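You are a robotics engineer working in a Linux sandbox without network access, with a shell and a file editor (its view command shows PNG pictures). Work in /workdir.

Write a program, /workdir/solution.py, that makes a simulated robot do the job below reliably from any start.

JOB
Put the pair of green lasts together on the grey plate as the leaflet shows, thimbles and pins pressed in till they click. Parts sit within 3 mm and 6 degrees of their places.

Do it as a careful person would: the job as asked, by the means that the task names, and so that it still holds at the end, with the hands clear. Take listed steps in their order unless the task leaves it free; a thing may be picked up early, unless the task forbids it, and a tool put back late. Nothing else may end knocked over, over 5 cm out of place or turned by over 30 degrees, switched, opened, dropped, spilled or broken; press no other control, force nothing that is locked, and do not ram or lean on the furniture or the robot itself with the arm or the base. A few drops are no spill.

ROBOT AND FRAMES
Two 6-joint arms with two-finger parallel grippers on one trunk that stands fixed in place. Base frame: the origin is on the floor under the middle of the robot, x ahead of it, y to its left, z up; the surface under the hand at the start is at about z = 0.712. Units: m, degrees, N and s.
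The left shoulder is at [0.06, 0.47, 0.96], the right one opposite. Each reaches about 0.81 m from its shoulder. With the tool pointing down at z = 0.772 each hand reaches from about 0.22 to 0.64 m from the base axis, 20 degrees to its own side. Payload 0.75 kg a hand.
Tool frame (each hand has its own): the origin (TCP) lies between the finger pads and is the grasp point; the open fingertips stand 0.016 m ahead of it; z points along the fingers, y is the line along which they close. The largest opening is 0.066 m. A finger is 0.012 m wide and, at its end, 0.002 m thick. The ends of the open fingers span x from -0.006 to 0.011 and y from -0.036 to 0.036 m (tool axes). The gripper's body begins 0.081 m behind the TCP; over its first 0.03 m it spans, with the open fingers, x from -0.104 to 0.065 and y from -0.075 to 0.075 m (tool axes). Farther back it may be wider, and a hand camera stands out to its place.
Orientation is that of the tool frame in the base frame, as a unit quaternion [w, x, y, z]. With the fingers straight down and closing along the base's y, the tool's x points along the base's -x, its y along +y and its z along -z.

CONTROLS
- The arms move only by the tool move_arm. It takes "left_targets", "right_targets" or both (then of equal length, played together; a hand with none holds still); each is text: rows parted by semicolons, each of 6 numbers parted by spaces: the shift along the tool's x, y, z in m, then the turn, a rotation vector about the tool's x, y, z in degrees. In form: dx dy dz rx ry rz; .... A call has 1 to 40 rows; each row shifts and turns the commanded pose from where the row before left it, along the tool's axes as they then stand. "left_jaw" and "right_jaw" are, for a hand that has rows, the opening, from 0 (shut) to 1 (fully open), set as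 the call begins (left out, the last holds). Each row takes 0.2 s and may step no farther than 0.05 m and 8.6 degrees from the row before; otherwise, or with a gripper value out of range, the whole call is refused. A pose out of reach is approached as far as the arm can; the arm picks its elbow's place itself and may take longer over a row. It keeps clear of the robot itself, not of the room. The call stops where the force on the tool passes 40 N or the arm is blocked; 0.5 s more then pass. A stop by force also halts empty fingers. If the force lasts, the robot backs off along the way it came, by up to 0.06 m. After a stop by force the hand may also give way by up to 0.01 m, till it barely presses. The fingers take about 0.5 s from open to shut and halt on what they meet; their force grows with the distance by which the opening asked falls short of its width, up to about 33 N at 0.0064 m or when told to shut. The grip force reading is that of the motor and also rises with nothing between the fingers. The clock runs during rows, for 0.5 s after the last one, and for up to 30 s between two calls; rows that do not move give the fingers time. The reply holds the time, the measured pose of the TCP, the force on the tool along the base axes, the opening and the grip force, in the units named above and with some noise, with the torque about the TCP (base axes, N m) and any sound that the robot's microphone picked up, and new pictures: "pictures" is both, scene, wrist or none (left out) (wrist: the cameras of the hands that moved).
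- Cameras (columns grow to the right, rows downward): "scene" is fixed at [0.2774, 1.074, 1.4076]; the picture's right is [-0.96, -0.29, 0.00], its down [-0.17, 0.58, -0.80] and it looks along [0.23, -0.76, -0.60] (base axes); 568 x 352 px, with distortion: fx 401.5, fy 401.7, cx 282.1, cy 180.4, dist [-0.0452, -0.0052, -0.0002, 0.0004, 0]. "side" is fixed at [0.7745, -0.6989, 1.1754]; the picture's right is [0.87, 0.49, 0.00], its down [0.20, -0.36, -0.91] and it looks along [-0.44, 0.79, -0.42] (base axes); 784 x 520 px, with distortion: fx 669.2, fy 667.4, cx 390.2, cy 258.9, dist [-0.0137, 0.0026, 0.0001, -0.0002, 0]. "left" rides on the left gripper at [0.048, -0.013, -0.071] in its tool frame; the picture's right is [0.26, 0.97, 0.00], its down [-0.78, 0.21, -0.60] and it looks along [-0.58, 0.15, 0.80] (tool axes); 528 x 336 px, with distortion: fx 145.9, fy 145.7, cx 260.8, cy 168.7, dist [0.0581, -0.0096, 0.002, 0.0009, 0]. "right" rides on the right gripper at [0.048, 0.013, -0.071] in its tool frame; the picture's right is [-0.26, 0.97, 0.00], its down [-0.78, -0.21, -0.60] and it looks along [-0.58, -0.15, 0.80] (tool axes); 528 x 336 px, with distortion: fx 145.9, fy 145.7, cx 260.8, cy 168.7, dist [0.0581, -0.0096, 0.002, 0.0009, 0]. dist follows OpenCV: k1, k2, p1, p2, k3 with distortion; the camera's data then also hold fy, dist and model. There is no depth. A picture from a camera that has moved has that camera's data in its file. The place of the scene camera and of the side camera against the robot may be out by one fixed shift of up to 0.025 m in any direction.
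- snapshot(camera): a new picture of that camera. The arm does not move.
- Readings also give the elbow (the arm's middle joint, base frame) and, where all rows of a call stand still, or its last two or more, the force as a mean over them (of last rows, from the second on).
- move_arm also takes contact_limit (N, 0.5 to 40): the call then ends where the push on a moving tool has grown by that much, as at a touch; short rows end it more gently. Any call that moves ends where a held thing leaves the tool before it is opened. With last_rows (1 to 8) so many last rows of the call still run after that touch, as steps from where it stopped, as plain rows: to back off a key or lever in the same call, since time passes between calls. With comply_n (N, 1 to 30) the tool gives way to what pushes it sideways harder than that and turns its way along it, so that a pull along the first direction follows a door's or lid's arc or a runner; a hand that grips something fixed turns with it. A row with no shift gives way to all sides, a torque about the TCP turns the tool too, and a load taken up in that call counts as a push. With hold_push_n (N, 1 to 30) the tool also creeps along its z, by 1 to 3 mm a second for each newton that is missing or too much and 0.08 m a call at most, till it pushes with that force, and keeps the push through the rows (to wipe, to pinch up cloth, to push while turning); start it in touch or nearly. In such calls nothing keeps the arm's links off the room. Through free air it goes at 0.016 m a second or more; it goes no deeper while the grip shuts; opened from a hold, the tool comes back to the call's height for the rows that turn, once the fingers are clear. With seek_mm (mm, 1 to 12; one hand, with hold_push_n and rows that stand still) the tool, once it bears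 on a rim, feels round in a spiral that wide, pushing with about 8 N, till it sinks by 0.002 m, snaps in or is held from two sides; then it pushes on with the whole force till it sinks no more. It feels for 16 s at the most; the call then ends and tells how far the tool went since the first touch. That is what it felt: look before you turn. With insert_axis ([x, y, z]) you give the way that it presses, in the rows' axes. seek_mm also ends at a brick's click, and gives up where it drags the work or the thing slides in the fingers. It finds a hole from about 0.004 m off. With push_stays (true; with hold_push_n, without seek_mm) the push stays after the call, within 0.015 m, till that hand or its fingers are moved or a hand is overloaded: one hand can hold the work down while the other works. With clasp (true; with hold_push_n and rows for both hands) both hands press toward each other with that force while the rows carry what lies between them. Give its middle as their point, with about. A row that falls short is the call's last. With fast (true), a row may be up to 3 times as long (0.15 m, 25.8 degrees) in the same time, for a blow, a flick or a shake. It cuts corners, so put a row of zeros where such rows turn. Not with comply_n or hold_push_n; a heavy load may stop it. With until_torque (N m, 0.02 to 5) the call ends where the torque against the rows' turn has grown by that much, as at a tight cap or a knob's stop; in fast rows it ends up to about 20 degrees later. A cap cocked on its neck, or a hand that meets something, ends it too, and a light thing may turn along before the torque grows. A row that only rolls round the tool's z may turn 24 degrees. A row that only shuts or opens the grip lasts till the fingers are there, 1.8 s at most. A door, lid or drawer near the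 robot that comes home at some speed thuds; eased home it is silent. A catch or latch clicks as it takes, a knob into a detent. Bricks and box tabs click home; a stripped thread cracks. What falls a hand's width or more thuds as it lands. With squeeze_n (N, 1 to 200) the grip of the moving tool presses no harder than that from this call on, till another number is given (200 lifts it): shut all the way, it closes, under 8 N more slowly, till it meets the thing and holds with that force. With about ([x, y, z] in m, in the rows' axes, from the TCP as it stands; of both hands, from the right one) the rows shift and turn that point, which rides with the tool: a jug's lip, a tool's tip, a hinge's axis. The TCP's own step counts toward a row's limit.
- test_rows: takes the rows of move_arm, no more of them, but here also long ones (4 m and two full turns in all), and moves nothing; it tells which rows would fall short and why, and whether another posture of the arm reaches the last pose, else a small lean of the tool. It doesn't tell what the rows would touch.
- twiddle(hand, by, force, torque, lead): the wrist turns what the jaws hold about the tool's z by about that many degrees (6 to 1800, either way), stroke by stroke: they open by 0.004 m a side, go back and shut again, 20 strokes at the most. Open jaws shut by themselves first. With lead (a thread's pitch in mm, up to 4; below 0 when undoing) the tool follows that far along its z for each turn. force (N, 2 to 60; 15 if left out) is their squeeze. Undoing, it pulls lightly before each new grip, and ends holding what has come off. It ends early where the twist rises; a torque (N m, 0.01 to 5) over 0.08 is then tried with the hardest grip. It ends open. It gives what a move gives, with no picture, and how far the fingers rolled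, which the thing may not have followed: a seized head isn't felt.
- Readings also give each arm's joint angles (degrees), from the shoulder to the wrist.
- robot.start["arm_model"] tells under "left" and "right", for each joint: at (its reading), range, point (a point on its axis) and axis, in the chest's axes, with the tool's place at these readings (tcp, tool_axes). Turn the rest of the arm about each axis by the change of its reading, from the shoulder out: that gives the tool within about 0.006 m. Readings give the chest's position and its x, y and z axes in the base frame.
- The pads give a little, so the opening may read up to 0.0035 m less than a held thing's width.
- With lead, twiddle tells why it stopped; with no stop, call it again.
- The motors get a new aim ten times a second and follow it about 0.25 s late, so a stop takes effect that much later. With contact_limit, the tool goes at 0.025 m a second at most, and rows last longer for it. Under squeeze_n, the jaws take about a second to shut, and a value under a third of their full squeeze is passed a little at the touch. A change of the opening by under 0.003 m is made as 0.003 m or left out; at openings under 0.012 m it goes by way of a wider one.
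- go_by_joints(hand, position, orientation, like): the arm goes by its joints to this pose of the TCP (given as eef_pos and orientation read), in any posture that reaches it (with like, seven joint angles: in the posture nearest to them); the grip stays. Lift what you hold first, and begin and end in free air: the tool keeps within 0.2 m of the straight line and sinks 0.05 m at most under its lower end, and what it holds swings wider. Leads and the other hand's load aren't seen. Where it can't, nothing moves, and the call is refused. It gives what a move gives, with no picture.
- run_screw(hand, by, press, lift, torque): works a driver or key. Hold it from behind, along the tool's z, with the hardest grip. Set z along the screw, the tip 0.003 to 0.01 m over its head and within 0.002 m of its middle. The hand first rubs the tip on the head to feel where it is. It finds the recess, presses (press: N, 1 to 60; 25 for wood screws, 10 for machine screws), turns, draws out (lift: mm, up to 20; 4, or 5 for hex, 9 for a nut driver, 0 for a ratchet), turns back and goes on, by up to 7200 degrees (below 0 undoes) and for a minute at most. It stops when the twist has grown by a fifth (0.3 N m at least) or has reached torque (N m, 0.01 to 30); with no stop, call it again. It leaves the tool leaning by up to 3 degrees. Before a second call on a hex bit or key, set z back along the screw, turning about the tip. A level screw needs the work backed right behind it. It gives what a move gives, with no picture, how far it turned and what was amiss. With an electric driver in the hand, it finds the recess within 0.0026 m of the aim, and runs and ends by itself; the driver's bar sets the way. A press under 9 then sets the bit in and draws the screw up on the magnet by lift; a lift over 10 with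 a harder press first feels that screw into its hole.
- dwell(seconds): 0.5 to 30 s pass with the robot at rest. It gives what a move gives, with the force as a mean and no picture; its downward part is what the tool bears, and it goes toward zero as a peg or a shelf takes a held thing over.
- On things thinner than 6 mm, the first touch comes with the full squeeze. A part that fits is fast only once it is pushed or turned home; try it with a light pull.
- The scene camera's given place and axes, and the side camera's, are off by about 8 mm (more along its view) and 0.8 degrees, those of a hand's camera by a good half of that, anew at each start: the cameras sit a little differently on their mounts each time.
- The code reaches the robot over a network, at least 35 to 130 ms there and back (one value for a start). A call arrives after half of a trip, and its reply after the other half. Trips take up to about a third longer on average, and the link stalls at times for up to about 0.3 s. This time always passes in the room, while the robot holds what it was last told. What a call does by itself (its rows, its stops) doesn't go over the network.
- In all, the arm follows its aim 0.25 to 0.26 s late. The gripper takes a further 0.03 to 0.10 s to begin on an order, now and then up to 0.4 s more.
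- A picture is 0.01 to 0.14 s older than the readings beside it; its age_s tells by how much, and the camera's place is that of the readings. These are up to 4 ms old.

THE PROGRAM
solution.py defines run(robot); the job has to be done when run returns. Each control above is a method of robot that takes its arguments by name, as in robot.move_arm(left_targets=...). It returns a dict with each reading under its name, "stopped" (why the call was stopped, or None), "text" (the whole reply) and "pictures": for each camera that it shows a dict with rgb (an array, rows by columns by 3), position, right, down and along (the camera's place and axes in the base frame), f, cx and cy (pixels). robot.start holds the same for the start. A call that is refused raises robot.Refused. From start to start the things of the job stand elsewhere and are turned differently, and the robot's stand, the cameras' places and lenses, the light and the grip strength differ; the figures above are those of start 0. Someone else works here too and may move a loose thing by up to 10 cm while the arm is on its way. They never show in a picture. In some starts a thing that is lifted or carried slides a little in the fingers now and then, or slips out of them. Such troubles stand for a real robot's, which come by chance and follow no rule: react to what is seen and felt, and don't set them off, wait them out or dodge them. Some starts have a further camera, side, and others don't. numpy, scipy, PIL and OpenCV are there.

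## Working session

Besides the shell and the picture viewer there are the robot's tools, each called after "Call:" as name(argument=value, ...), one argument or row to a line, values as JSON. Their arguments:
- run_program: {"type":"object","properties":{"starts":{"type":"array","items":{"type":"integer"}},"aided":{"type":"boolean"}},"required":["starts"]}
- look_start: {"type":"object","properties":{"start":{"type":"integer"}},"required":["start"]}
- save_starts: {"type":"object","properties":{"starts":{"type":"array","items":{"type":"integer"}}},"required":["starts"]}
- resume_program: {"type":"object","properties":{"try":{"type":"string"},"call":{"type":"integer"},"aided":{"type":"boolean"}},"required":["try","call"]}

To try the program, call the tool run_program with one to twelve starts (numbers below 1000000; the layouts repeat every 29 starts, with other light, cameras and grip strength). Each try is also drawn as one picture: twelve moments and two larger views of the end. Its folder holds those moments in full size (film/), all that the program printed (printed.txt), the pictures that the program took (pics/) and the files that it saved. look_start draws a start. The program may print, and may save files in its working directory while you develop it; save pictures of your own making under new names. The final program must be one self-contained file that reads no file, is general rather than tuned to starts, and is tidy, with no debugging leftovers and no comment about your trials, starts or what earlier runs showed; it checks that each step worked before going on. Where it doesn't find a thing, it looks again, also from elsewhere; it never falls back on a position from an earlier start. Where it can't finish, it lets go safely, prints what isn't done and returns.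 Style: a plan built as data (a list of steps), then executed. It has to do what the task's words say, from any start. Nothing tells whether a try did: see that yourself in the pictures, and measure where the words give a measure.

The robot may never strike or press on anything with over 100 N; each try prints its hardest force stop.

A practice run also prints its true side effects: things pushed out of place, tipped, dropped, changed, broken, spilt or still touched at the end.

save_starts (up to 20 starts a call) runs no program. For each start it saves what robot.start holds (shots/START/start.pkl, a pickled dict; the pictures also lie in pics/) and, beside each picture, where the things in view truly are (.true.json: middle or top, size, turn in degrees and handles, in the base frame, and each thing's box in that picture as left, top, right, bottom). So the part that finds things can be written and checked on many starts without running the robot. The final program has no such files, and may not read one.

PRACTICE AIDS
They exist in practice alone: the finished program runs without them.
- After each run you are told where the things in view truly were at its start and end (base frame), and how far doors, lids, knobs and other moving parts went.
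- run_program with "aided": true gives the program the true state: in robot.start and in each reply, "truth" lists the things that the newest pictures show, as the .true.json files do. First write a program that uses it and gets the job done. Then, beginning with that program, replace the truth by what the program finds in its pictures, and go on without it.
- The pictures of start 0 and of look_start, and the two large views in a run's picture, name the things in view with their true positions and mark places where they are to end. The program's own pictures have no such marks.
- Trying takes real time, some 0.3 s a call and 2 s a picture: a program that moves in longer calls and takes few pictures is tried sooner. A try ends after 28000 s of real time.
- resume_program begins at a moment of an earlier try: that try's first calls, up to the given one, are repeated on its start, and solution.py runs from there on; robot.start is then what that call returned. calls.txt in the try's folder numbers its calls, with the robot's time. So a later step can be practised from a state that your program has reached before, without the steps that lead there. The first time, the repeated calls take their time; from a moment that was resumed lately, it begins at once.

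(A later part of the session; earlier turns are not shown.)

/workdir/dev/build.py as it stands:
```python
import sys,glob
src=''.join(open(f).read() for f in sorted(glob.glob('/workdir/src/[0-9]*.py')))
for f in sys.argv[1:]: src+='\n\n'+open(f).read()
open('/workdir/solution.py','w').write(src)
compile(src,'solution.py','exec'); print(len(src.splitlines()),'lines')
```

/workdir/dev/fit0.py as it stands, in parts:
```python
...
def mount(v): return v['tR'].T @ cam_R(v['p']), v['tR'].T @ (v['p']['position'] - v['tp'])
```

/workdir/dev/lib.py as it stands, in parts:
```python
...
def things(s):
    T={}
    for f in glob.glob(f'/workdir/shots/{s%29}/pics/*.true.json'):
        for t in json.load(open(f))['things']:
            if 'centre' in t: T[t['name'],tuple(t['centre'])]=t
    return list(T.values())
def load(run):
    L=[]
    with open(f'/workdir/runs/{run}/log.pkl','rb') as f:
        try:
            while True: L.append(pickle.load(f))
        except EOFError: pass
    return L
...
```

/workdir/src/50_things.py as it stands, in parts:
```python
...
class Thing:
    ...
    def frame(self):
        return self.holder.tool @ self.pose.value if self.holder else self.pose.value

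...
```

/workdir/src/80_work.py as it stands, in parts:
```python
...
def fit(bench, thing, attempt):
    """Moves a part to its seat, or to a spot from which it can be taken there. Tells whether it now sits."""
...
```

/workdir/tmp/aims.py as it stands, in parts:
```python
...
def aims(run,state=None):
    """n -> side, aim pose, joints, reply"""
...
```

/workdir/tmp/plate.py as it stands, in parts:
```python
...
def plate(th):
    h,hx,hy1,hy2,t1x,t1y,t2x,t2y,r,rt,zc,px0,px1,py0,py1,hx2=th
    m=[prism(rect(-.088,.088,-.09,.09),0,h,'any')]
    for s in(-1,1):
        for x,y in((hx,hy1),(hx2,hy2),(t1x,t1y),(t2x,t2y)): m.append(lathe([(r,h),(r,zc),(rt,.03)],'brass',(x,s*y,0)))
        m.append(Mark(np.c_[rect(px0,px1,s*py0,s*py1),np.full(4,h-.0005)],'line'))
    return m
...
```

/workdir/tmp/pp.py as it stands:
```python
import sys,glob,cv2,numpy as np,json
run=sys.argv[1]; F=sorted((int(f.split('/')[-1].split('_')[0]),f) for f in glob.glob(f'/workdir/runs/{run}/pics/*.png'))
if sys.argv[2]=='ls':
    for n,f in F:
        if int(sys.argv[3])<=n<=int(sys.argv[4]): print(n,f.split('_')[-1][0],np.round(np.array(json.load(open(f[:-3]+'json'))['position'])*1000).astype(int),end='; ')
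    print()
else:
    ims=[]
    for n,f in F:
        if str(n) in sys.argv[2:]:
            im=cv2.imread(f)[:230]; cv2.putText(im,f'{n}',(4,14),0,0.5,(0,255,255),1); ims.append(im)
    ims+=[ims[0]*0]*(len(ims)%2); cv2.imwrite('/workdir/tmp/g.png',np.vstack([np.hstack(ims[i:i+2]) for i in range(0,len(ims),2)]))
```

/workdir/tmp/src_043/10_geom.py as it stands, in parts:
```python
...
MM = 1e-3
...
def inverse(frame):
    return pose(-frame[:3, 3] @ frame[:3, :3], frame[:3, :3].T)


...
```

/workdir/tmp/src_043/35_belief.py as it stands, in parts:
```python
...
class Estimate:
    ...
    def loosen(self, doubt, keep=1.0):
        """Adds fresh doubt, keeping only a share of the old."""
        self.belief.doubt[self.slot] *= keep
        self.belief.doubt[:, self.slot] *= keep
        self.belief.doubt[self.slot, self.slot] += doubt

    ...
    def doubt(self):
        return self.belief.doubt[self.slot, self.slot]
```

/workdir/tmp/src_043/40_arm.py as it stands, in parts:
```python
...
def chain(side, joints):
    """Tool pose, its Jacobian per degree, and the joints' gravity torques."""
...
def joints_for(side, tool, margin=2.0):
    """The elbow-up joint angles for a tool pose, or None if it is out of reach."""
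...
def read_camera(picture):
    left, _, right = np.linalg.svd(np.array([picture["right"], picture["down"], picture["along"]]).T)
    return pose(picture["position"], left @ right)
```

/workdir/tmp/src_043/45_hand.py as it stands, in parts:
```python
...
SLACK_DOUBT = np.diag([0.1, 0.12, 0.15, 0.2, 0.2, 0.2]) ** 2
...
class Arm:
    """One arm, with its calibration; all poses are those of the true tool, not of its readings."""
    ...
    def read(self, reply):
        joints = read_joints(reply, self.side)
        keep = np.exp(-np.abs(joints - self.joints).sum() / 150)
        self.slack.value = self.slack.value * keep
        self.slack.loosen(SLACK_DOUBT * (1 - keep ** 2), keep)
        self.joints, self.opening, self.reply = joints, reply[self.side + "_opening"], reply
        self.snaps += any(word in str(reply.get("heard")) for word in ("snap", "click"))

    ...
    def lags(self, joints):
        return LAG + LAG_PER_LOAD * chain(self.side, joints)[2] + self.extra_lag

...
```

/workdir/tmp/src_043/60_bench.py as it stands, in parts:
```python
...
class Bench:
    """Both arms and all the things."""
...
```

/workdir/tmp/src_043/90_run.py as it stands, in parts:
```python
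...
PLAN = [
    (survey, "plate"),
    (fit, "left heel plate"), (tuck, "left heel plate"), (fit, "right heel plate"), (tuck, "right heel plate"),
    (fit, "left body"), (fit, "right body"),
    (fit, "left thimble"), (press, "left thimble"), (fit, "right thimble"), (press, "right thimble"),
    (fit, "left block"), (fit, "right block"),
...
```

View /workdir/tmp/g.png

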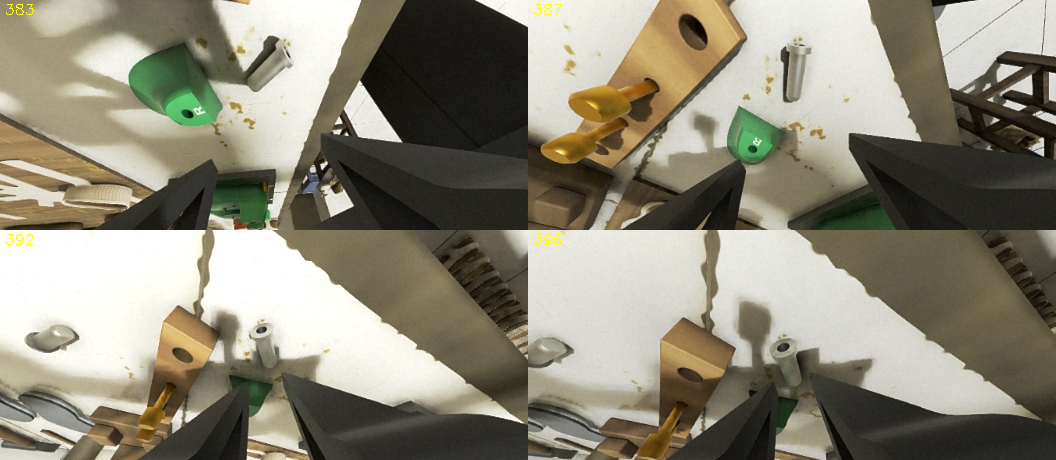

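```bash
cd /workdir && cp solution.py tmp/final_049.py && rm -rf tmp/src_049 && cp -r src tmp/src_049 && python3 dev/build.py dev/rec.py dev/note.py dev/m1.py && cat dev/m1.py dev/note.py dev/rec.py tmp/tf.py tmp/fl.py tmp/c2.py; sed -n '325,350p' runs/049_start247/calls.txt | tr '\n' ';'
```

```text
2272 lines
def run(robot):
    robot = Recorder(robot)
    try:
        if 'STATES' in globals():
            state = STATES[min(STATES, key=lambda t: abs(t - robot.start['time']))]
            b = restore(robot, state); steps = PLAN[state['step']:][:state['limit']]
        else: b = Bench(robot); steps = PLAN[:]
        undone = work(b, steps); recover(b); print("Not done:", [n for _, n in undone][:1])
    except Exception:
        say(traceback.format_exc(), True)
TRUE = {'heel plate': 'heel plate', 'body': 'last body', 'thimble': 'steel thimble', 'block': 'instep block', 'pin': 'brass pin', 'tie': 'pair tie', 'plate': 'pairing plate', 'rack': 'pin rack', 'rest': 'tie rest'}
def truth_of(robot, thing):
    key = next(v for k, v in TRUE.items() if thing.name.endswith(k))
    T = [t for t in (robot.truth or []) if t['name'].endswith(key) and 'centre' in t]
    return min(T, key=lambda t: np.linalg.norm(t['centre'] - thing.middle)) if T else None
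NOTES = open('notes.txt', 'w')
def say(s, loud=False):
    NOTES.write(s + '\n'); NOTES.flush()
    if loud: print(s, flush=True)
def note(what, arm, thing, step=None):
    r = arm.reply; s = f"{arm.robot.n:4d} {what:14s} {arm.side[0]} op {arm.opening/MM:.1f} F {np.round(r[arm.side+'_ft_force']).astype(int)}"
    if step is not None: s += ' d ' + ' '.join(f'{v:.1f}' for v in step[:3]/MM) + ' | ' + ' '.join(f'{v:.1f}' for v in step[3:]/DEG)
    t = truth_of(arm.robot, thing)
    if t: s += f"  T {np.round(np.array(t['centre'])/MM).astype(int)} y{t['yaw']:.0f} t{t['tilt']} est {np.round(thing.middle/MM,1)} y{heading(thing.frame[:,0]):.0f} t{angle(thing.frame[:3,2],UP):.0f}"
    if r.get('heard'): s += ' ' + str(r['heard']).upper()
    say(s)
def save(bench, name):
    arms = bench.arms.values(); robot = next(iter(arms)).robot
    state = dict(n=robot.n, doubt=bench.belief.doubt, values=[e.value for e in bench.belief.estimates], cleared=bench.cleared, worker=bench.worker.side,
                 arms={a.side: dict(joints=a.joints, aim=a.aim, push=a.push, extra_lag=a.extra_lag, tints=a.tints, opening=a.opening, parked=a.parked, reply={k: v for k, v in a.reply.items() if k != 'pictures'}) for a in arms},
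                 things={n: dict(slot=t.pose.slot.start // 6, known=t.known, checked=t.checked, seated=t.seated, fallen=t.fallen) for n, t in bench.things.items()},
                 start={k: v for k, v in robot.start.items()})
    pickle.dump(state, open(f'state_{name}.pkl', 'wb'))
    say(f'saved {name} {robot.n}')
def restore(robot, state):
    robot.start = state['start']; bench = Bench(robot); bench.belief.doubt = state['doubt'].copy(); bench.cleared = state['cleared']
    for e, v in zip(bench.belief.estimates, state['values']): e.value = v
    bench.worker = bench.arms[state.get('worker') or state.get('active') or 'left']
    for a in bench.arms.values(): a.parked = a is not bench.worker
    for side, d in state['arms'].items(): bench.arms[side].__dict__.update(d)
    for n, d in state['things'].items():
        t = bench.things[n]; t.pose = bench.belief.estimates[d['slot']]; t.known, t.checked, t.seated = d['known'], d['checked'], d['seated']; t.fallen = d.get('fallen', False)
    robot.n = state['n']
    return bench
FITS = open('fits.pkl', 'wb'); _best_fit, _sight, NOW = best_fit, Bench.sight, []
def best_fit(view, mesh, guess, doubt, hints=()):
    fit = _best_fit(view, mesh, guess, doubt, hints)
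    if NOW:
        b, arm, thing = NOW[-1]; tint = np.mean(arm.tints or [np.ones(3)], 0)
        pickle.dump(dict(n=arm.robot.n, side=arm.side, name=thing.name, held=bool(thing.holder), guess=guess, doubt=doubt, camera=view.camera, tool=arm.tool, opening=arm.opening, balance=tint.mean() / tint,
                         other=None if b.other(arm).parked else (b.other(arm).tool, b.other(arm).opening), frames={k: t.frame for k, t in b.things.items() if t.known}, frame=fit.frame, after=fit.doubt, worth=fit.worth, surprise=fit.surprise, count=fit.count, sound=fit.sound), FITS); FITS.flush()
    return fit
def sight(self, view, arm, thing, *a, **k):
    NOW.append((self, arm, thing))
    try: return _sight(self, view, arm, thing, *a, **k)
    finally: NOW.pop()
Bench.sight = sight
import pickle, time, os, traceback, sys
np.set_printoptions(precision=2, suppress=True, linewidth=200)
class Recorder:
    def __init__(s, robot):
        s.robot, s.start, s.Refused, s.log = robot, robot.start, robot.Refused, []
        s.f = open('log.pkl', 'wb'); pickle.dump(('start', {}, robot.start), s.f); s.n = 0; s.truth = robot.start.get('truth')
    def __getattr__(s, name):
        if name.startswith('__'): raise AttributeError(name)
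        def call(**kw):
            r = getattr(s.robot, name)(**kw); s.n += 1; r['n'] = s.n
            pickle.dump((name, kw, r), s.f); s.f.flush(); s.truth = r.get('truth') or s.truth
            if r.get('heard') or r.get('stopped'): say(f"{s.n:4d} ** heard {r.get('heard')} stopped {r.get('stopped')}")
            return r
        return call
exec(open('/workdir/dev/lib.py').read())
run,a,b=sys.argv[1:4]
for nm,kw,r in load(run)[1:]:
    if int(a)<=r['n']<=int(b):
        s='left' if 'left_targets' in kw or kw.get('hand')=='left' else 'right'
        print(r['n'],s[0],f"t {r['time']:.1f} op {r[s+'_opening']*1e3:.1f} g {r[s+'_grip_force']:.0f}",np.round(np.array(r[s+'_eef_pos'])*1e3,1),np.round(r[s+'_ft_force']),{k[-6:]:round(v,2) for k,v in kw.items() if k[-3:] in('jaw','e_n')} or '',r.get('heard') or '',(r.get('stopped') or '')[:20])
exec(open('/workdir/dev/lib.py').read())
class R: pass
def restore(run,k):
    state=pickle.load(open(f'/workdir/runs/{run}/state_{k}.pkl','rb')); robot=R()
    robot.start = state['start']; bench = Bench(robot); bench.belief.doubt = state['doubt'].copy(); bench.cleared = state['cleared']
    for e, v in zip(bench.belief.estimates, state['values']): e.value = v
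    for side, d in state['arms'].items(): bench.arms[side].__dict__.update(d)
    for n, d in state['things'].items():
        t = bench.things[n]; t.pose = bench.belief.estimates[d['slot']]; t.known, t.checked, t.seated = d['known'], d['checked'], d['seated']
    return bench
if __name__=='__main__':
  rng=np.random.default_rng(int(sys.argv[1]))
  for run in sorted(glob.glob('/workdir/runs/034_*'))[int(sys.argv[1])::2]:
    b=restore(run.split('/')[-1],1); t=b.things['right heel plate']; a=t.middle; g=SEATS[t.name].frame(b)[:3,3]
    for k in range(2):
        ter=b.terrain(without=t)
        while True:
            p=a+(g-a)*rng.random()+rng.normal(size=3)*0.02; f=flat(p[0],p[1],rng.random()*360)@HEEL.topples[k]
            if ter.height(carry(f,HEEL.mesh.points)).max()<TABLE+MM: break
        t.pose.value=f; t0=time.time()
        n=len(ways(HEEL,f,ter,list(itertools.product(SIGN,GRASPS[HEEL]))))
        try: arm,gr,seat=choose(b,t,SEATS[t.name]); r=f'{arm.side} cost {t.cost:.1f} to {np.round(seat.frame(b)[:3,3]/MM)}'
        except Setback as e: r=e
        print(run[-3:],k,np.round(f[:2,3]/MM),round(heading(f[:,0])),n,r,f'{time.time()-t0:.0f}s',flush=True)
__name__='x'
exec(open('/workdir/tmp/fl.py').read())
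import traceback
def note(*a): pass
def say(*a): print(*a)
run=sys.argv[1]; k=int(sys.argv[2])
b=restore(run,k); robot=Replay(run); st=pickle.load(open(f'/workdir/runs/{run}/state_{k}.pkl','rb')); robot.n=st['n']; b.worker=b.arms[st['worker']]
for a in b.arms.values(): a.robot=robot
act,name=PLAN[k]
try: act(b,b.things[name],0)
except Setback:
    traceback.print_exc(limit=-6); tb=sys.exc_info()[2]
    while tb.tb_next: tb=tb.tb_next
    print({k:v for k,v in tb.tb_frame.f_locals.items() if isinstance(v,np.ndarray) and v.size<17})
325 729.6 s move_arm;326 730.5 s move_arm;327 731.9 s move_arm;328 733.7 s move_arm;329 734.5 s move_arm;330 737.6 s move_arm;331 739.7 s move_arm;332 740.5 s move_arm;333 746.0 s move_arm;334 746.9 s move_arm;335 754.3 s move_arm;336 755.1 s go_by_joints;337 762.0 s move_arm;338 762.9 s move_arm;339 764.6 s move_arm;340 769.1 s move_arm;341 769.9 s move_arm;342 781.2 s move_arm;343 784.3 s move_arm;344 785.1 s move_arm;345 788.0 s move_arm;346 788.9 s move_arm;347 789.9 s move_arm;348 790.7 s move_arm;349 792.3 s move_arm;350 793.2 s move_arm;
```

Call:
run_program(
  starts=[246,247],
  aided=true,
)

```text
start 246: the program ran to its end; ended at 1652 s after 902 calls; force stops 0; side effects: none; picture: runs/050_start246/film.png
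truly, at the start (base frame, m): heel plate middle [0.289, 0.282, 0.718], turned -31.0 degrees; left last body middle [0.413, 0.198, 0.744], turned -8.0 degrees; left instep block middle [0.281, 0.182, 0.727], turned 94.0 degrees; heel plate middle [0.438, -0.411, 0.718], turned 153.0 degrees; right last body middle [0.405, -0.137, 0.744], turned 5.0 degrees; right instep block middle [0.354, -0.212, 0.727], turned 0.0 degrees; pair tie middle [0.388, 0.314, 0.734], turned 11.0 degrees; steel thimble middle [0.419, -0.242, 0.719], turned -120.0 degrees; brass pin middle [0.382, -0.275, 0.745], turned -90.0 degrees; steel thimble middle [0.511, -0.222, 0.719], turned 138.0 degrees; brass pin middle [0.426, -0.275, 0.745], turned -90.0 degrees; tie rest middle [0.388, 0.314, 0.723], turned 11.0 degrees; pairing plate middle [0.404, 0.02, 0.727], turned -90.0 degrees; heel strap middle [0.306, 0.404, 0.765], turned to 0.0 degrees (shut 0.0, open 150.0); right shoe last middle [0.357, 0.403, 0.748], turned -2.0 degrees; right lasted sandal middle [0.357, 0.401, 0.747], turned -2.0 degrees
truly, at the end (base frame, m): heel plate middle [0.354, 0.062, 0.728], turned 1.0 degrees; left last body middle [0.404, 0.062, 0.756], turned 1.0 degrees; left instep block middle [0.413, 0.063, 0.771], turned 0.0 degrees; heel plate middle [0.353, -0.024, 0.728], turned -1.0 degrees; right last body middle [0.403, -0.024, 0.755], turned -1.0 degrees; right instep block middle [0.413, -0.026, 0.771], turned -1.0 degrees; pair tie middle [0.362, 0.018, 0.788], turned -91.0 degrees; steel thimble middle [0.362, -0.024, 0.774], turned -23.0 degrees; brass pin middle [0.394, 0.062, 0.772], turned 75.0 degrees; steel thimble middle [0.363, 0.062, 0.774], turned -75.0 degrees; brass pin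 middle [0.393, -0.024, 0.772], turned 162.0 degrees; heel strap middle [0.306, 0.404, 0.765], turned to 0.0 degrees (shut 0.0, open 150.0); heel strap middle [0.306, 0.485, 0.765], turned to 0.0 degrees (shut 0.0, open 150.0); right shoe last middle [0.357, 0.403, 0.748], turned -2.0 degrees; right lasted sandal middle [0.357, 0.401, 0.747], turned -2.0 degrees; left shoe last middle [0.357, 0.484, 0.748], turned 0.0 degrees
truly, parts that move: heel strap turns from 0 (shut) to 150 (open) degrees: 0 at the start, 0 to 0 on the way, 0 at the end; heel strap turns from 0 (shut) to 150 (open) degrees: 0 at the start, 0 to 0 on the way, 0 at the end; heel strap turns from 0 (shut) to 150 (open) degrees: 0 at the start, 0 to 0 on the way, 0 at the end
Not done: []

start 247: the program ran to its end; ended at 1708 s after 899 calls; force stops 0; side effects: none; picture: runs/050_start247/film.png
truly, at the start (base frame, m): heel plate middle [0.428, 0.351, 0.718], turned 121.0 degrees; left last body middle [0.416, 0.269, 0.744], turned 1.0 degrees; left instep block middle [0.351, 0.349, 0.727], turned 9.0 degrees; heel plate middle [0.273, -0.074, 0.718], turned -51.0 degrees; right last body middle [0.404, -0.031, 0.744], turned 0.0 degrees; right instep block middle [0.406, -0.113, 0.727], turned 14.0 degrees; pair tie middle [0.409, 0.421, 0.734], turned 13.0 degrees; steel thimble middle [0.331, -0.127, 0.719], turned 122.0 degrees; brass pin middle [0.4, -0.188, 0.745], turned -100.0 degrees; steel thimble middle [0.411, -0.278, 0.719], turned -141.0 degrees; brass pin middle [0.443, -0.195, 0.745], turned -100.0 degrees; tie rest middle [0.409, 0.421, 0.723], turned 13.0 degrees; heel strap middle [0.306, 0.504, 0.765], turned to 0.0 degrees (shut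 0.0, open 150.0); right shoe last middle [0.357, 0.503, 0.748], turned -2.0 degrees; right lasted sandal middle [0.357, 0.501, 0.747], turned -2.0 degrees; pairing plate middle [0.404, 0.12, 0.727], turned -90.0 degrees
truly, at the end (base frame, m): heel plate middle [0.354, 0.162, 0.728], turned 1.0 degrees; left last body middle [0.405, 0.161, 0.755], turned 0.0 degrees; left instep block middle [0.414, 0.161, 0.771], turned 0.0 degrees; heel plate middle [0.354, 0.076, 0.728], turned 1.0 degrees; right last body middle [0.405, 0.077, 0.756], turned 1.0 degrees; right instep block middle [0.414, 0.076, 0.771], turned 2.0 degrees; pair tie middle [0.365, 0.118, 0.788], turned -90.0 degrees; steel thimble middle [0.364, 0.161, 0.774], turned -69.0 degrees; brass pin middle [0.395, 0.161, 0.773], turned 14.0 degrees; steel thimble middle [0.365, 0.075, 0.774], turned -82.0 degrees; brass pin middle [0.396, 0.076, 0.772], turned 15.0 degrees; heel strap middle [0.306, 0.504, 0.765], turned to 0.0 degrees (shut 0.0, open 150.0); right shoe last middle [0.357, 0.503, 0.748], turned -2.0 degrees; tie rest middle [0.409, 0.421, 0.723], turned 13.0 degrees; right lasted sandal middle [0.357, 0.501, 0.747], turned -2.0 degrees; heel strap middle [0.306, 0.585, 0.765], turned to 0.0 degrees (shut 0.0, open 150.0)
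truly, parts that move: heel strap turns from 0 (shut) to 150 (open) degrees: 0 at the start, 0 to 0 on the way, 0 at the end; heel strap turns from 0 (shut) to 150 (open) degrees: 0 at the start, 0 to 0 on the way, 0 at the end; heel strap turns from 0 (shut) to 150 (open) degrees: 0 at the start, 0 to 0 on the way, 0 at the end; heel strap turns from 0 (shut) to 150 (open) degrees: 0 at the start, 0 to 0 on the way, 0 at the end
Not done: []
```

```bash
cd /workdir && sed -n '350,382p' runs/049_start247/calls.txt | tr '\n' ';'; echo; sed -n '290,377p' runs/049_start246/calls.txt | sed 's/ s move_arm//' | tr '\n' ';'; echo; cat dev/m3.py; cat dev/build.py; cmp tmp/final_049.py runs/049_start247/solution.py && echo "backup is the final"
```

```text
350 793.2 s move_arm;351 794.2 s move_arm;352 795.1 s move_arm;353 796.5 s move_arm;354 797.9 s move_arm;355 799.3 s move_arm;356 805.8 s move_arm;357 806.8 s go_by_joints;358 813.8 s move_arm;359 814.6 s move_arm;360 816.4 s move_arm;361 824.0 s move_arm;362 824.8 s move_arm;363 836.2 s move_arm;364 839.0 s move_arm;365 839.8 s move_arm;366 842.7 s move_arm;367 843.5 s move_arm;368 845.5 s move_arm;369 846.4 s move_arm;370 847.4 s move_arm;371 848.8 s move_arm;372 850.2 s move_arm;373 851.7 s move_arm;374 858.2 s move_arm;375 859.1 s go_by_joints;376 866.1 s move_arm;377 866.9 s move_arm;378 868.7 s move_arm;379 876.3 s move_arm;380 877.1 s move_arm;381 888.1 s move_arm;382 890.7 s move_arm;
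290 627.3;291 628.1;292 629.1;293 630.1;294 631.0;295 631.8;296 632.6;297 633.4;298 634.2;299 635.0;300 635.9;301 636.7;302 637.5;303 638.5;304 639.3;305 640.1;306 640.9;307 641.7;308 643.1;309 645.2;310 646.0;311 648.6;312 651.9;313 652.7;314 658.2;315 659.0;316 666.8;317 667.7 s go_by_joints;318 674.0;319 674.8;320 678.8;321 679.6;322 683.5;323 684.4;324 687.4;325 688.2;326 691.2;327 692.0;328 694.2;329 695.0;330 695.8;331 696.9;332 697.7;333 698.7;334 699.9;335 701.3;336 702.1;337 704.3;338 705.1;339 709.0;340 710.4;341 716.7;342 717.6 s go_by_joints;343 723.9;344 724.7;345 728.7;346 729.5;347 743.4;348 749.1;349 750.0 s go_by_joints;350 756.1;351 756.9;352 763.8;353 764.6;354 767.4;355 772.7;356 773.6 s go_by_joints;357 779.8;358 780.6;359 787.3;360 788.1;361 790.8;362 796.0;363 796.9 s go_by_joints;364 803.0;365 803.9;366 810.6;367 811.4;368 813.9;369 819.1;370 820.0 s go_by_joints;371 826.1;372 826.9;373 833.9;374 834.7;375 837.2;376 842.5;377 843.3 s go_by_joints;
def run(robot):
    robot = Recorder(robot)
    try:
        robot.start = robot.move_arm(left_targets="0 0 0 0 0 0", right_targets="0 0 0 0 0 0", left_jaw=1, right_jaw=1, pictures="wrist")
        b = Bench(robot); survey(b, b.plate, 1)
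        l, r = b.things['left heel plate'], b.things['right heel plate']
        l.put(SEATS[l.name].frame(b), spread(0.5, 1)); l.seated = l.checked = True
        r.put(flat(0.43, -0.24), loose_doubt(10, 20)); r.fallen, r.checked = True, False
        for n in ('right heel plate', 'left thimble', 'right thimble'):
            say(f'{n} {b.things[n].known} {b.things[n].middle}'); locate(b, b.things[n], 0)
        undone = work(b, PLAN[3:7]); recover(b); print("Not done:", [n for _, n in undone][:1])
    except Exception:
        say(traceback.format_exc(), True)
import sys,glob
src=''.join(open(f).read() for f in sorted(glob.glob('/workdir/src/[0-9]*.py')))
for f in sys.argv[1:]: src+='\n\n'+open(f).read()
open('/workdir/solution.py','w').write(src)
compile(src,'solution.py','exec'); print(len(src.splitlines()),'lines')
backup is the final
```

View /workdir/runs/049_start246/film.png

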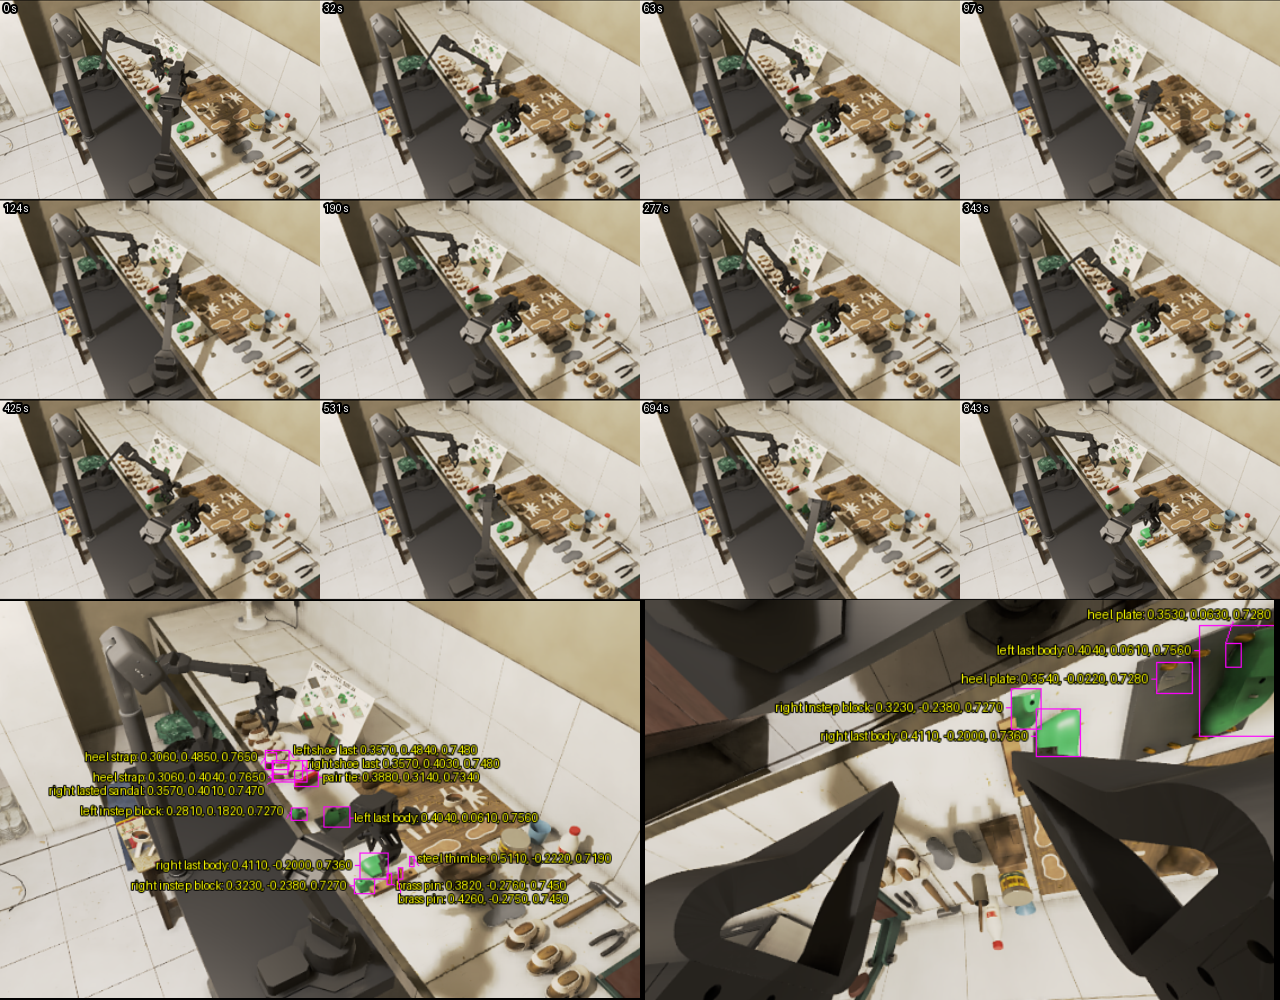

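```bash
cd /workdir && cat > solution.py <<'E'
def run(robot):
    keys = ["right_eef_pos", "right_orientation", "right_ft_force", "right_opening", "right_grip_force", "right_joint angles"]
    print({k: robot.start[k] for k in keys})
    r = robot.move_arm(right_targets="0 0 0 0 0 0; 0 0 0 0 0 0", pictures="wrist")
    print({k: r[k] for k in keys})
    print([(t["name"], t["centre"], t.get("yaw"), t.get("tilt")) for t in r["truth"] if "thimble" in t["name"]])
E
```

```text
(no output)
```

Call:
resume_program(
  try="049_start247",
  call=354,
  aided=true,
)

```text
start 247: the program ran to its end; ended at 799 s after 1 calls; force stops 0; side effects: block thimble left is still touched; picture: runs/051_start247/film.png
truly, at the start (base frame, m): heel plate middle [0.428, 0.351, 0.718], turned 121.0 degrees; left last body middle [0.416, 0.269, 0.744], turned 1.0 degrees; left instep block middle [0.351, 0.349, 0.727], turned 9.0 degrees; heel plate middle [0.273, -0.074, 0.718], turned -51.0 degrees; right last body middle [0.404, -0.031, 0.744], turned 0.0 degrees; right instep block middle [0.406, -0.113, 0.727], turned 14.0 degrees; pair tie middle [0.409, 0.421, 0.734], turned 13.0 degrees; steel thimble middle [0.331, -0.127, 0.719], turned 122.0 degrees; brass pin middle [0.4, -0.188, 0.745], turned -100.0 degrees; steel thimble middle [0.411, -0.278, 0.719], turned -141.0 degrees; brass pin middle [0.443, -0.195, 0.745], turned -100.0 degrees; tie rest middle [0.409, 0.421, 0.723], turned 13.0 degrees; heel strap middle [0.306, 0.504, 0.765], turned to 0.0 degrees (shut 0.0, open 150.0); right shoe last middle [0.357, 0.503, 0.748], turned -2.0 degrees; right lasted sandal middle [0.357, 0.501, 0.747], turned -2.0 degrees; pairing plate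 middle [0.404, 0.12, 0.727], turned -90.0 degrees
truly, at the end (base frame, m): heel plate middle [0.353, 0.162, 0.728], turned 3.0 degrees; left last body middle [0.404, 0.161, 0.756], turned 0.0 degrees; left instep block middle [0.351, 0.349, 0.727], turned 9.0 degrees; heel plate middle [0.354, 0.076, 0.728], turned 2.0 degrees; right last body middle [0.404, 0.077, 0.756], turned 0.0 degrees; right instep block middle [0.406, -0.113, 0.727], turned 14.0 degrees; pair tie middle [0.409, 0.421, 0.734], turned 13.0 degrees; steel thimble middle [0.332, -0.128, 0.719], turned 105.0 degrees; brass pin middle [0.4, -0.188, 0.745], turned -100.0 degrees; steel thimble middle [0.411, -0.278, 0.719], turned -141.0 degrees; brass pin middle [0.443, -0.195, 0.745], turned -100.0 degrees; pin rack middle [0.422, -0.191, 0.723], turned -100.0 degrees; pairing plate middle [0.404, 0.12, 0.727], turned -90.0 degrees; heel strap middle [0.306, 0.504, 0.765], turned to 0.0 degrees (shut 0.0, open 150.0); right shoe last middle [0.357, 0.503, 0.748], turned -2.0 degrees; right insole middle [0.63, -0.13, 0.72], turned 0.0 degrees
truly, parts that move: heel strap turns from 0 (shut) to 150 (open) degrees: 0 at the start, 0 to 0 on the way, 0 at the end; heel strap turns from 0 (shut) to 150 (open) degrees: 0 at the start, 0 to 0 on the way, 0 at the end; heel strap turns from 0 (shut) to 150 (open) degrees: 0 at the start, 0 to 0 on the way, 0 at the end; heel strap turns from 0 (shut) to 150 (open) degrees: 0 at the start, 0 to 0 on the way, 0 at the end
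{'right_eef_pos': [0.3328, -0.1377, 0.7421], 'right_orientation': [0.138, -0.291, 0.947, -0.014], 'right_ft_force': [-2.0, -4.3, 2.7], 'right_opening': 0.0, 'right_grip_force': 26.0, 'right_joint angles': [55.7, 33.3, 0.0, 111.2, -25.5, 26.3, 43.5]}
{'right_eef_pos': [0.3328, -0.1377, 0.7421], 'right_orientation': [0.138, -0.291, 0.947, -0.014], 'right_ft_force': [-1.9, -2.4, 3.6], 'right_opening': 0.0, 'right_grip_force': 26.3, 'right_joint angles': [55.7, 33.3, 0.0, 111.2, -25.5, 26.3, 43.5]}
[('steel thimble', [0.332, -0.128, 0.719], 105.0, 85), ('steel thimble', [0.411, -0.278, 0.719], -141.0, 86)]
```

```bash
cd /workdir && ls runs/051_start247/pics | tail -4; python3 - <<'E'
import cv2,glob,numpy as np
a=cv2.imread(glob.glob('runs/049_start247/pics/396_*.png')[0]); b=cv2.imread(sorted(glob.glob('runs/051_start247/pics/*right.png'))[-1])
cv2.imwrite('tmp/g.png',np.hstack([cv2.resize(i[80:200,205:325],(420,420),interpolation=cv2.INTER_CUBIC) for i in (a,b)]))
E
grep -n "left thimble" runs/050_start247/notes.txt | head; awk '/saved 7 /{f=1} /saved 8 /{f=0} f' runs/050_start247/notes.txt | cut -c1-190 | head -24
```

```text
402_right.json
402_right.png
3:     inspect left thimble mark 0.67 at [ 409. -280.  719.]
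55:     inspect left thimble mark 0.79 at [ 326. -130.  719.]
56: 360 == left thimble cost 4.3 relay r op 65.9 F [0 2 2]  T [ 331 -127  719] y122 t86 est [ 326.2 -129.5  718.7] y-139 t85
61:     inspect left thimble mark 0.74 at [279.  42. 719.]
62: 398 == left thimble cost 1.5 seat r op 19.7 F [ 0 -1  2]  T [285  44 719] y-159 t86 est [278.8  42.2 718.7] y-60 t85
saved 7 353
     inspect left thimble mark 0.79 at [ 326. -130.  719.]
 360 == left thimble cost 4.3 relay r op 65.9 F [0 2 2]  T [ 331 -127  719] y122 t86 est [ 326.2 -129.5  718.7] y-139 t85
 369 at grasp       r op 22.3 F [-1 -3  3] d 0.0 -0.7 -0.0 | 0.1 -0.3 0.2  T [ 331 -127  719] y122 t86 est [ 325.8 -129.5  718.8] y-139 t85
 374 lifted         r op 9.7 F [ 3  3 -4] d 0.6 0.1 -0.2 | 0.0 -0.1 0.1  T [ 331 -126  739] y122 t86 est [ 325.2 -128.7  739.9] y-139 t86
 380 hover          r op 9.7 F [-3 -5  2] d -0.7 -0.9 -1.9 | -0.1 0.0 0.0  T [285  42 725] y-159 t85 est [277.6  39.5 724.7] y-59 t85
 389 down           r op 9.7 F [-1  2  7] d -0.4 -1.9 -0.1 | -0.5 0.2 0.2  T [285  43 719] y-158 t86 est [277.2  40.6 718.9] y-55 t86
     inspect left thimble mark 0.74 at [279.  42. 719.]
 398 == left thimble cost 1.5 seat r op 19.7 F [ 0 -1  2]  T [285  44 719] y-159 t86 est [278.8  42.2 718.7] y-60 t85
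 410 at grasp       r op 22.8 F [-3 -6  4] d 0.2 0.4 -0.6 | 0.3 0.0 -0.2  T [285  44 719] y-159 t86 est [279.6  42.  718.7] y-67 t85
 415 lifted         r op 9.7 F [ 3  6 -4] d -1.4 0.1 -0.3 | 0.1 0.3 0.1  T [287  44 740] y-165 t84 est [280.   41.4 740.1] y-66 t85
 423 hover          r op 9.7 F [-4 -6  3] d -0.0 0.7 -0.8 | 0.2 0.1 -0.1  T [363 160 809] y-64 t1 est [356.  158.6 808.7] y81 t1
 433 down           r op 9.7 F [-4 -4  3] d -0.0 -0.4 1.9 | 0.3 -0.1 0.0  T [363 161 794] y-64 t1 est [356.1 159.3 793.6] y81 t1
 436 measured [1]   r op 19.7 F [ 3  6 -4] d -0.6 -1.4 -1.7 | 0.6 -0.8 0.0  T [364 162 775] y-69 t0 est [356.2 159.9 776.8] y81 t1
```

View /workdir/tmp/g.png

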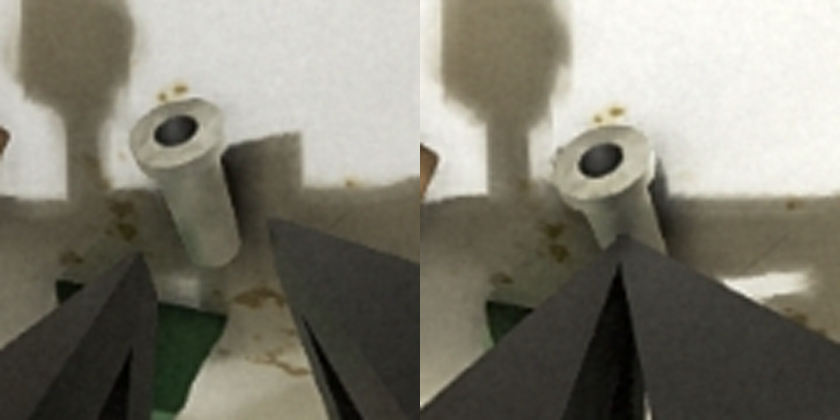

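```bash
cd /workdir && python3 tmp/tf.py 050_start247 362 373; python3 tmp/pp.py 050_start247 ls 405 425; python3 - <<'E'
exec(open('/workdir/dev/lib.py').read())
for nm,kw,r in load('050_start247')[1:]:
    if r['n'] in (369,371): print(r['right_orientation'], r['right_joint angles'])
E
grep -h -B1 -A1 "at grasp" runs/04[34]_*/notes.txt | grep "lifted" | grep -E "op (9|10)\.[0-9]" | awk '{for(i=1;i<=NF;i++) if($i=="d") printf "%s,%s ", $(i+1), $(i+3)}'; grep -n "lifted" src/80_work.py
```

```text
362 r t 774.2 op 22.3 g 0 [ 328.5 -134.3  819.8] [ 4.  5. -3.] {'ht_jaw': 0.34}  
363 r t 775.0 op 22.3 g 0 [ 328.4 -134.3  819.8] [ 5.  6. -2.]   
364 r t 778.0 op 22.3 g 0 [ 328.8 -135.9  761.5] [0. 0. 3.]   
365 r t 778.8 op 22.3 g 0 [ 328.8 -135.8  761.5] [-0.  1.  2.]   
366 r t 779.9 op 22.3 g 0 [ 331.9 -137.3  761.2] [-0. -1.  2.]   
367 r t 781.7 op 22.3 g 0 [ 334.4 -135.1  737.3] [-1. -2.  3.]   
368 r t 782.5 op 22.3 g 0 [ 334.4 -135.1  737.4] [-1. -2.  3.]   
369 r t 783.6 op 22.3 g 0 [ 332.8 -136.5  732.2] [-1. -3.  3.]   
370 r t 785.1 op 14.3 g 0 [ 333.  -136.7  732.1] [-2. -3.  2.] {'eeze_n': 200, 'ht_jaw': 0.22}  
371 r t 786.5 op 9.7 g 32 [ 332.7 -136.3  732.1] [-1. -3.  4.] {'eeze_n': 200, 'ht_jaw': 0.0}  
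372 r t 787.3 op 9.7 g 33 [ 332.7 -136.3  732.1] [-2. -4.  5.]   
373 r t 789.1 op 9.7 g 33 [ 331.8 -135.7  752.9] [ 3.  4. -5.]   
407 r [ 267 -156  876]; 409 r [ 266 -157  818]; 412 r [ 271 -156  792]; 416 r [ 269 -156  788]; 418 r [ 268 -155  808]; 420 r [300 -32 845]; 422 r [301 -32 801]; 424 r [303 -33 794]; 
[0.128, -0.292, 0.948, -0.014] [55.5, 35.1, 0.0, 109.9, -23.9, 26.4, 41.9]
[0.129, -0.291, 0.948, -0.016] [55.6, 35.1, 0.0, 109.9, -24.3, 26.5, 42.5]
-0.1,0.2 -0.6,-0.4 1.8,-0.3 -0.4,-0.6 0.1,-1.7 -0.2,0.2 -0.0,-0.2 -0.7,-0.4 -0.6,0.1 -0.5,-0.3 -0.8,0.0 0.6,-0.8 0.2,0.2 -0.3,-0.2 0.8,-0.8 -0.1,0.4 -0.8,0.4 -1.6,-0.7 1.0,-0.6 1.0,-0.9 -0.6,0.1 -0.6,-0.5 0.1,-0.2 -0.9,-0.6 -0.1,-1.1 0.1,-0.1 0.7,-0.5 0.4,-0.1 -0.2,-0.1 -0.4,0.1 1.6,-1.2 -0.8,-0.3 -0.6,0.2 1.0,-0.6 0.7,-0.1 -0.1,-0.1 -0.6,-0.4 1.0,-0.6 -1.2,-0.6 0.8,-0.6 -0.0,-0.5 0.1,-0.7 -2.5,0.7 0.5,-0.1 0.3,-1.1 -0.5,-0.8 -0.6,1.0 -0.8,0.0 -0.3,-1.1 -0.0,-0.8 0.3,-0.7 94:    note("lifted", arm, thing, step_to(thing.kind.aligned(inverse(grasp.tool), thing.pose.value), thing.pose.value))
147:        """Lowers the thing and tells whether it went in; if not, it is lifted off again."""
```

```bash
cd /workdir && cat dev/lib.py | head -40; cat runs/049_start247/pics/396_right.json | head -c 600; echo; cat > tmp/rp.py <<'E'
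# approximate replay of a final (log-less) run from its pictures:  RUN DEVRUN STEPS
exec(open('/workdir/dev/lib.py').read())
import json
run,dev,steps=sys.argv[1],sys.argv[2],int(sys.argv[3])
def note(*a): pass
def say(*a): pass
def save(*a): pass
start=pickle.load(open(f'/workdir/runs/{dev}/state_1.pkl','rb'))['start']
F=sorted((int(f.split('/')[-1].split('_')[0]),f) for f in glob.glob(f'/workdir/runs/{run}/pics/*.png')); F=[x for x in F if x[0]>0]
class R: pass
robot=R(); robot.start=start; b=Bench(robot); MOUNT={s:a.mount.value.copy() for s,a in b.arms.items()}; cur=[0]
def setj(arm,joints):
    keep=np.exp(-np.abs(joints-arm.joints).sum()/150); arm.slack.value=arm.slack.value*keep; arm.slack.loosen(SLACK_DOUBT*(1-keep**2),keep); arm.joints=joints
def nextpic(arm):
    n,f=F[0]; assert arm.side in f,(f,arm.side); c=json.load(open(f[:-3]+'json')); c['rgb']=cv2.imread(f)[...,::-1].copy()
    j=joints_for(arm.side,read_camera(c)@inverse(MOUNT[arm.side]),-8); return n,c,j
def send(arm,aims,opening=None,still=0,**o):
    if len(aims): arm.aim=aims[-1]; setj(arm,arm.aim-np.where(arm.aim>arm.joints,*arm.lags(arm.aim)))
    if opening is not None:
        arm.opening=opening if opening or not arm.grasp or sys._getframe(2).f_code.co_name!='take' else arm.grasp.width-1.5*MM
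        if sys._getframe(2).f_code.co_name=='take': setj(arm,nextpic(arm)[2])
    if 'pictures' in o:
        n,c,j=nextpic(arm); F.pop(0); cur[0]=n; setj(arm,j); arm.aim=j; arm.reply=dict(arm.reply,pictures={arm.side:c})
def go_home(arm): arm.aim=joints_for(arm.side,arm.home); setj(arm,arm.aim); arm.parked=True
Arm.send,Arm.go_home=send,go_home
PROBE=np.array([55.7,33.3,111.2,-25.5,26.3,43.5])
def probe():
    a=b.arms['right']; t,J,_=chain('right',PROBE+a.offsets.value); return t[:3,3]/MM, np.sqrt((J@a.offsets.doubt@J.T)[2,2])/MM
_s=Bench.sight
def sight(self,view,arm,thing,*a,**k):
    p=probe()[0]; fit=_s(self,view,arm,thing,*a,**k); q,sd=probe()
    if np.abs(q-p).max()>0.8 or arm.side=='right' and thing is self.plate and cur[0]<70: print(cur[0],arm.side[0],thing.name,fit and f'w {fit.worth:.2f} s {fit.surprise:.0f} n {fit.count}',np.round(q,1),f'sd {sd:.1f}',np.round(arm.mount.value[:3,3]/MM,1),flush=True)
    return fit
Bench.sight=sight
for act,name in PLAN[:steps]:
    for k in range(4):
        if act(b,b.things[name],k): break
    print('==',act.__name__,name,cur[0],np.round(probe()[0],1),np.round(b.arms['right'].offsets.value,1),np.round(b.plate.frame[:3,3]/MM,1),flush=True)
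E
(python3 tmp/rp.py 049_start247 050_start247 1 > tmp/a.txt 2>&1 &  python3 tmp/rp.py 050_start247 050_start247 1 > tmp/b.txt 2>&1; wait); tail -30 tmp/a.txt | cut -c1-170; echo; tail -24 tmp/b.txt | cut -c1-170
```

```text
import glob,sys,pickle,os,json,time,copy,itertools
for f in sorted(glob.glob('/workdir/src/[1-9]*.py')): exec(compile(open(f).read(),f,'exec'))
sys.path.insert(0,'/workdir/dev')
import data as D, base as B
from data import sheet, plot
np.set_printoptions(precision=2,suppress=True,linewidth=200)
def draw(view,lines,sc=2,box=None,gamma=1):
    im=cv2.resize((255*(np.clip(view.rgb,0,255)/255)**gamma).astype(np.uint8),None,fx=sc,fy=sc,interpolation=cv2.INTER_CUBIC)
    for l in lines:
        px=l.line.pixels if hasattr(l,'line') else l.pixels; w=getattr(l,'trust',np.ones(len(px)))
        for u,t in zip(px,w if len(w)==len(px) else np.zeros(len(px))): cv2.circle(im,tuple(((u+.5)*sc-.5).round().astype(int).tolist()),1 if sc>1.5 else 0,(255,0,255) if t>.5 else (0,160,255),-1)
    if box is not None:
        x0,y0,x1,y1=[int(b*sc) for b in box]; im=im[max(y0,0):y1,max(x0,0):x1]
    return im
def gn(V,x,prior,state,idx,sigs,h=1e-5,verbose=True,wt=1.):
    """state(x,v)->(mesh,frame): frame in the world of v['view'].camera"""
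    x=np.array(x,float); n=len(x)
    for sig in sigs:
        r0,Jp=prior(x); data=[]
        for v in V:
            mesh,T=state(x,v); view=v['view']; l=Outline(view,mesh,T,v.get('others',())); v['line']=l
            if 'keep' in v:
                m=v['keep'](carry(inverse(T),l.points))
                for a in('edges','share','points','cues','pixels','flow','across','rates'): setattr(l,a,getattr(l,a)[m])
            if len(l.cues)<6: v['rms']=v['w']=0; continue
            pos,st=l.peaks(view,np.ceil(2.5*sig+1)); I=np.array(idx(v)); J=[]
            for i in I:
                y=x.copy(); y[i]+=h; m2,T2=state(y,v); a,b=m2.points[l.edges[:,0]],m2.points[l.edges[:,1]]
                J.append(((carry(T2,a+(b-a)*l.share)-l.points)*l.rates[:,:3]).sum(1)/h)
            data.append((v,I,np.stack(J,1),pos,st))
        dx=np.zeros(n)
        for it in range(4):
            H=Jp.T@Jp; b=-Jp.T@r0
            for v,I,J,pos,st in data:
                mu,w=match(pos,st,J@dx[I],sig); ww=wt*w/sig**2
                H[np.ix_(I,I)]+=J.T@(J*ww[:,None]); b[I]+=J.T@(ww*mu)
                e=mu-J@dx[I]; v['rms']=np.sqrt(np.sum(w*e**2)/(w.sum()+1e-9)); v['w']=w.mean(); v['line'].trust=w
            dx=np.linalg.solve(H,b)
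        x+=dx
    if verbose: print('rms',round(np.mean([v['rms'] for v in V]),3),'w',round(np.mean([v['w'] for v in V]),3),flush=True)
{"position": [0.2673, -0.1565, 0.8017], "right": [-0.3358, 0.9415, -0.029], "down": [0.5616, 0.2248, 0.7963], "along": [0.7562, 0.251, -0.6042], "f": 145.9, "cx": 260.8, "cy": 168.7, "fy": 145.7, "dist": [0.0581, -0.0096, 0.002, 0.0009, 0], "model": "radial", "age_s": 0.044}
61 r plate w 0.71 s 7 n 105 [ 323.4 -128.   733.5] sd 1.0 [ 46.8  10.5 -75.5]
64 r plate w 0.71 s 2 n 126 [ 324.2 -126.9  733.3] sd 0.9 [ 46.8  10.4 -75.6]
67 r plate w 0.72 s 1 n 76 [ 324.1 -126.7  733.1] sd 0.8 [ 46.9  10.4 -75.5]
74 r plate w 0.69 s 11 n 109 [ 325.3 -126.3  732.8] sd 0.7 [ 46.9  10.5 -75.4]
77 r plate w 0.67 s 4 n 73 [ 325.  -127.1  732.7] sd 0.7 [ 46.9  10.5 -75.4]
Traceback (most recent call last):
  File "/workdir/tmp/rp.py", line 37, in <module>
    if act(b,b.things[name],k): break
       ~~~^^^^^^^^^^^^^^^^^^^^
  File "/workdir/src/65_survey.py", line 155, in survey
    views += sweep(bench, arm)
             ~~~~~^^^^^^^^^^^^
  File "/workdir/src/65_survey.py", line 48, in sweep
    views.append(bench.look(arm)[0])
                 ~~~~~~~~~~^^^^^
  File "/workdir/src/60_bench.py", line 149, in look
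    view = self.photograph(arm)
  File "/workdir/src/60_bench.py", line 138, in photograph
    view, other = arm.picture(), self.other(arm)
                  ~~~~~~~~~~~^^
  File "/workdir/src/45_hand.py", line 117, in picture
    self.send([], still=1, pictures="wrist")
    ~~~~~~~~~^^^^^^^^^^^^^^^^^^^^^^^^^^^^^^^
  File "/workdir/tmp/rp.py", line 23, in send
    n,c,j=nextpic(arm); F.pop(0); cur[0]=n; setj(arm,j); arm.aim=j; arm.reply=dict(arm.reply,pictures={arm.side:c})
          ~~~~~~~^^^^^
  File "/workdir/tmp/rp.py", line 15, in nextpic
    n,f=F[0]; assert arm.side in f,(f,arm.side); c=json.load(open(f[:-3]+'json')); c['rgb']=cv2.imread(f)[...,::-1].copy()
                     ^^^^^^^^^^^^^
AssertionError: ('/workdir/runs/049_start247/pics/091_left.png', 'right')

  File "/workdir/src/65_survey.py", line 202, in inspections
    yield inspect(bench, thing)
          ~~~~~~~^^^^^^^^^^^^^^
  File "/workdir/src/65_survey.py", line 181, in inspect
    views += views_of(bench, bench.nearest(middle), middle, [(0.11 + kind.radius, *way) for way in ways])
             ~~~~~~~~^^^^^^^^^^^^^^^^^^^^^^^^^^^^^^^^^^^^^^^^^^^^^^^^^^^^^^^^^^^^^^^^^^^^^^^^^^^^^^^^^^^^
  File "/workdir/src/65_survey.py", line 38, in views_of
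    return [bench.look(arm)[0] for way in ways if bench.aim_at(arm, target, *way)]
            ~~~~~~~~~~^^^^^
  File "/workdir/src/60_bench.py", line 149, in look
    view = self.photograph(arm)
  File "/workdir/src/60_bench.py", line 138, in photograph
    view, other = arm.picture(), self.other(arm)
                  ~~~~~~~~~~~^^
  File "/workdir/src/45_hand.py", line 117, in picture
    self.send([], still=1, pictures="wrist")
    ~~~~~~~~~^^^^^^^^^^^^^^^^^^^^^^^^^^^^^^^
  File "/workdir/tmp/rp.py", line 23, in send
    n,c,j=nextpic(arm); F.pop(0); cur[0]=n; setj(arm,j); arm.aim=j; arm.reply=dict(arm.reply,pictures={arm.side:c})
          ~~~~~~~^^^^^
  File "/workdir/tmp/rp.py", line 15, in nextpic
    n,f=F[0]; assert arm.side in f,(f,arm.side); c=json.load(open(f[:-3]+'json')); c['rgb']=cv2.imread(f)[...,::-1].copy()
                     ^^^^^^^^^^^^^
AssertionError: ('/workdir/runs/050_start247/pics/105_left.png', 'right')
```

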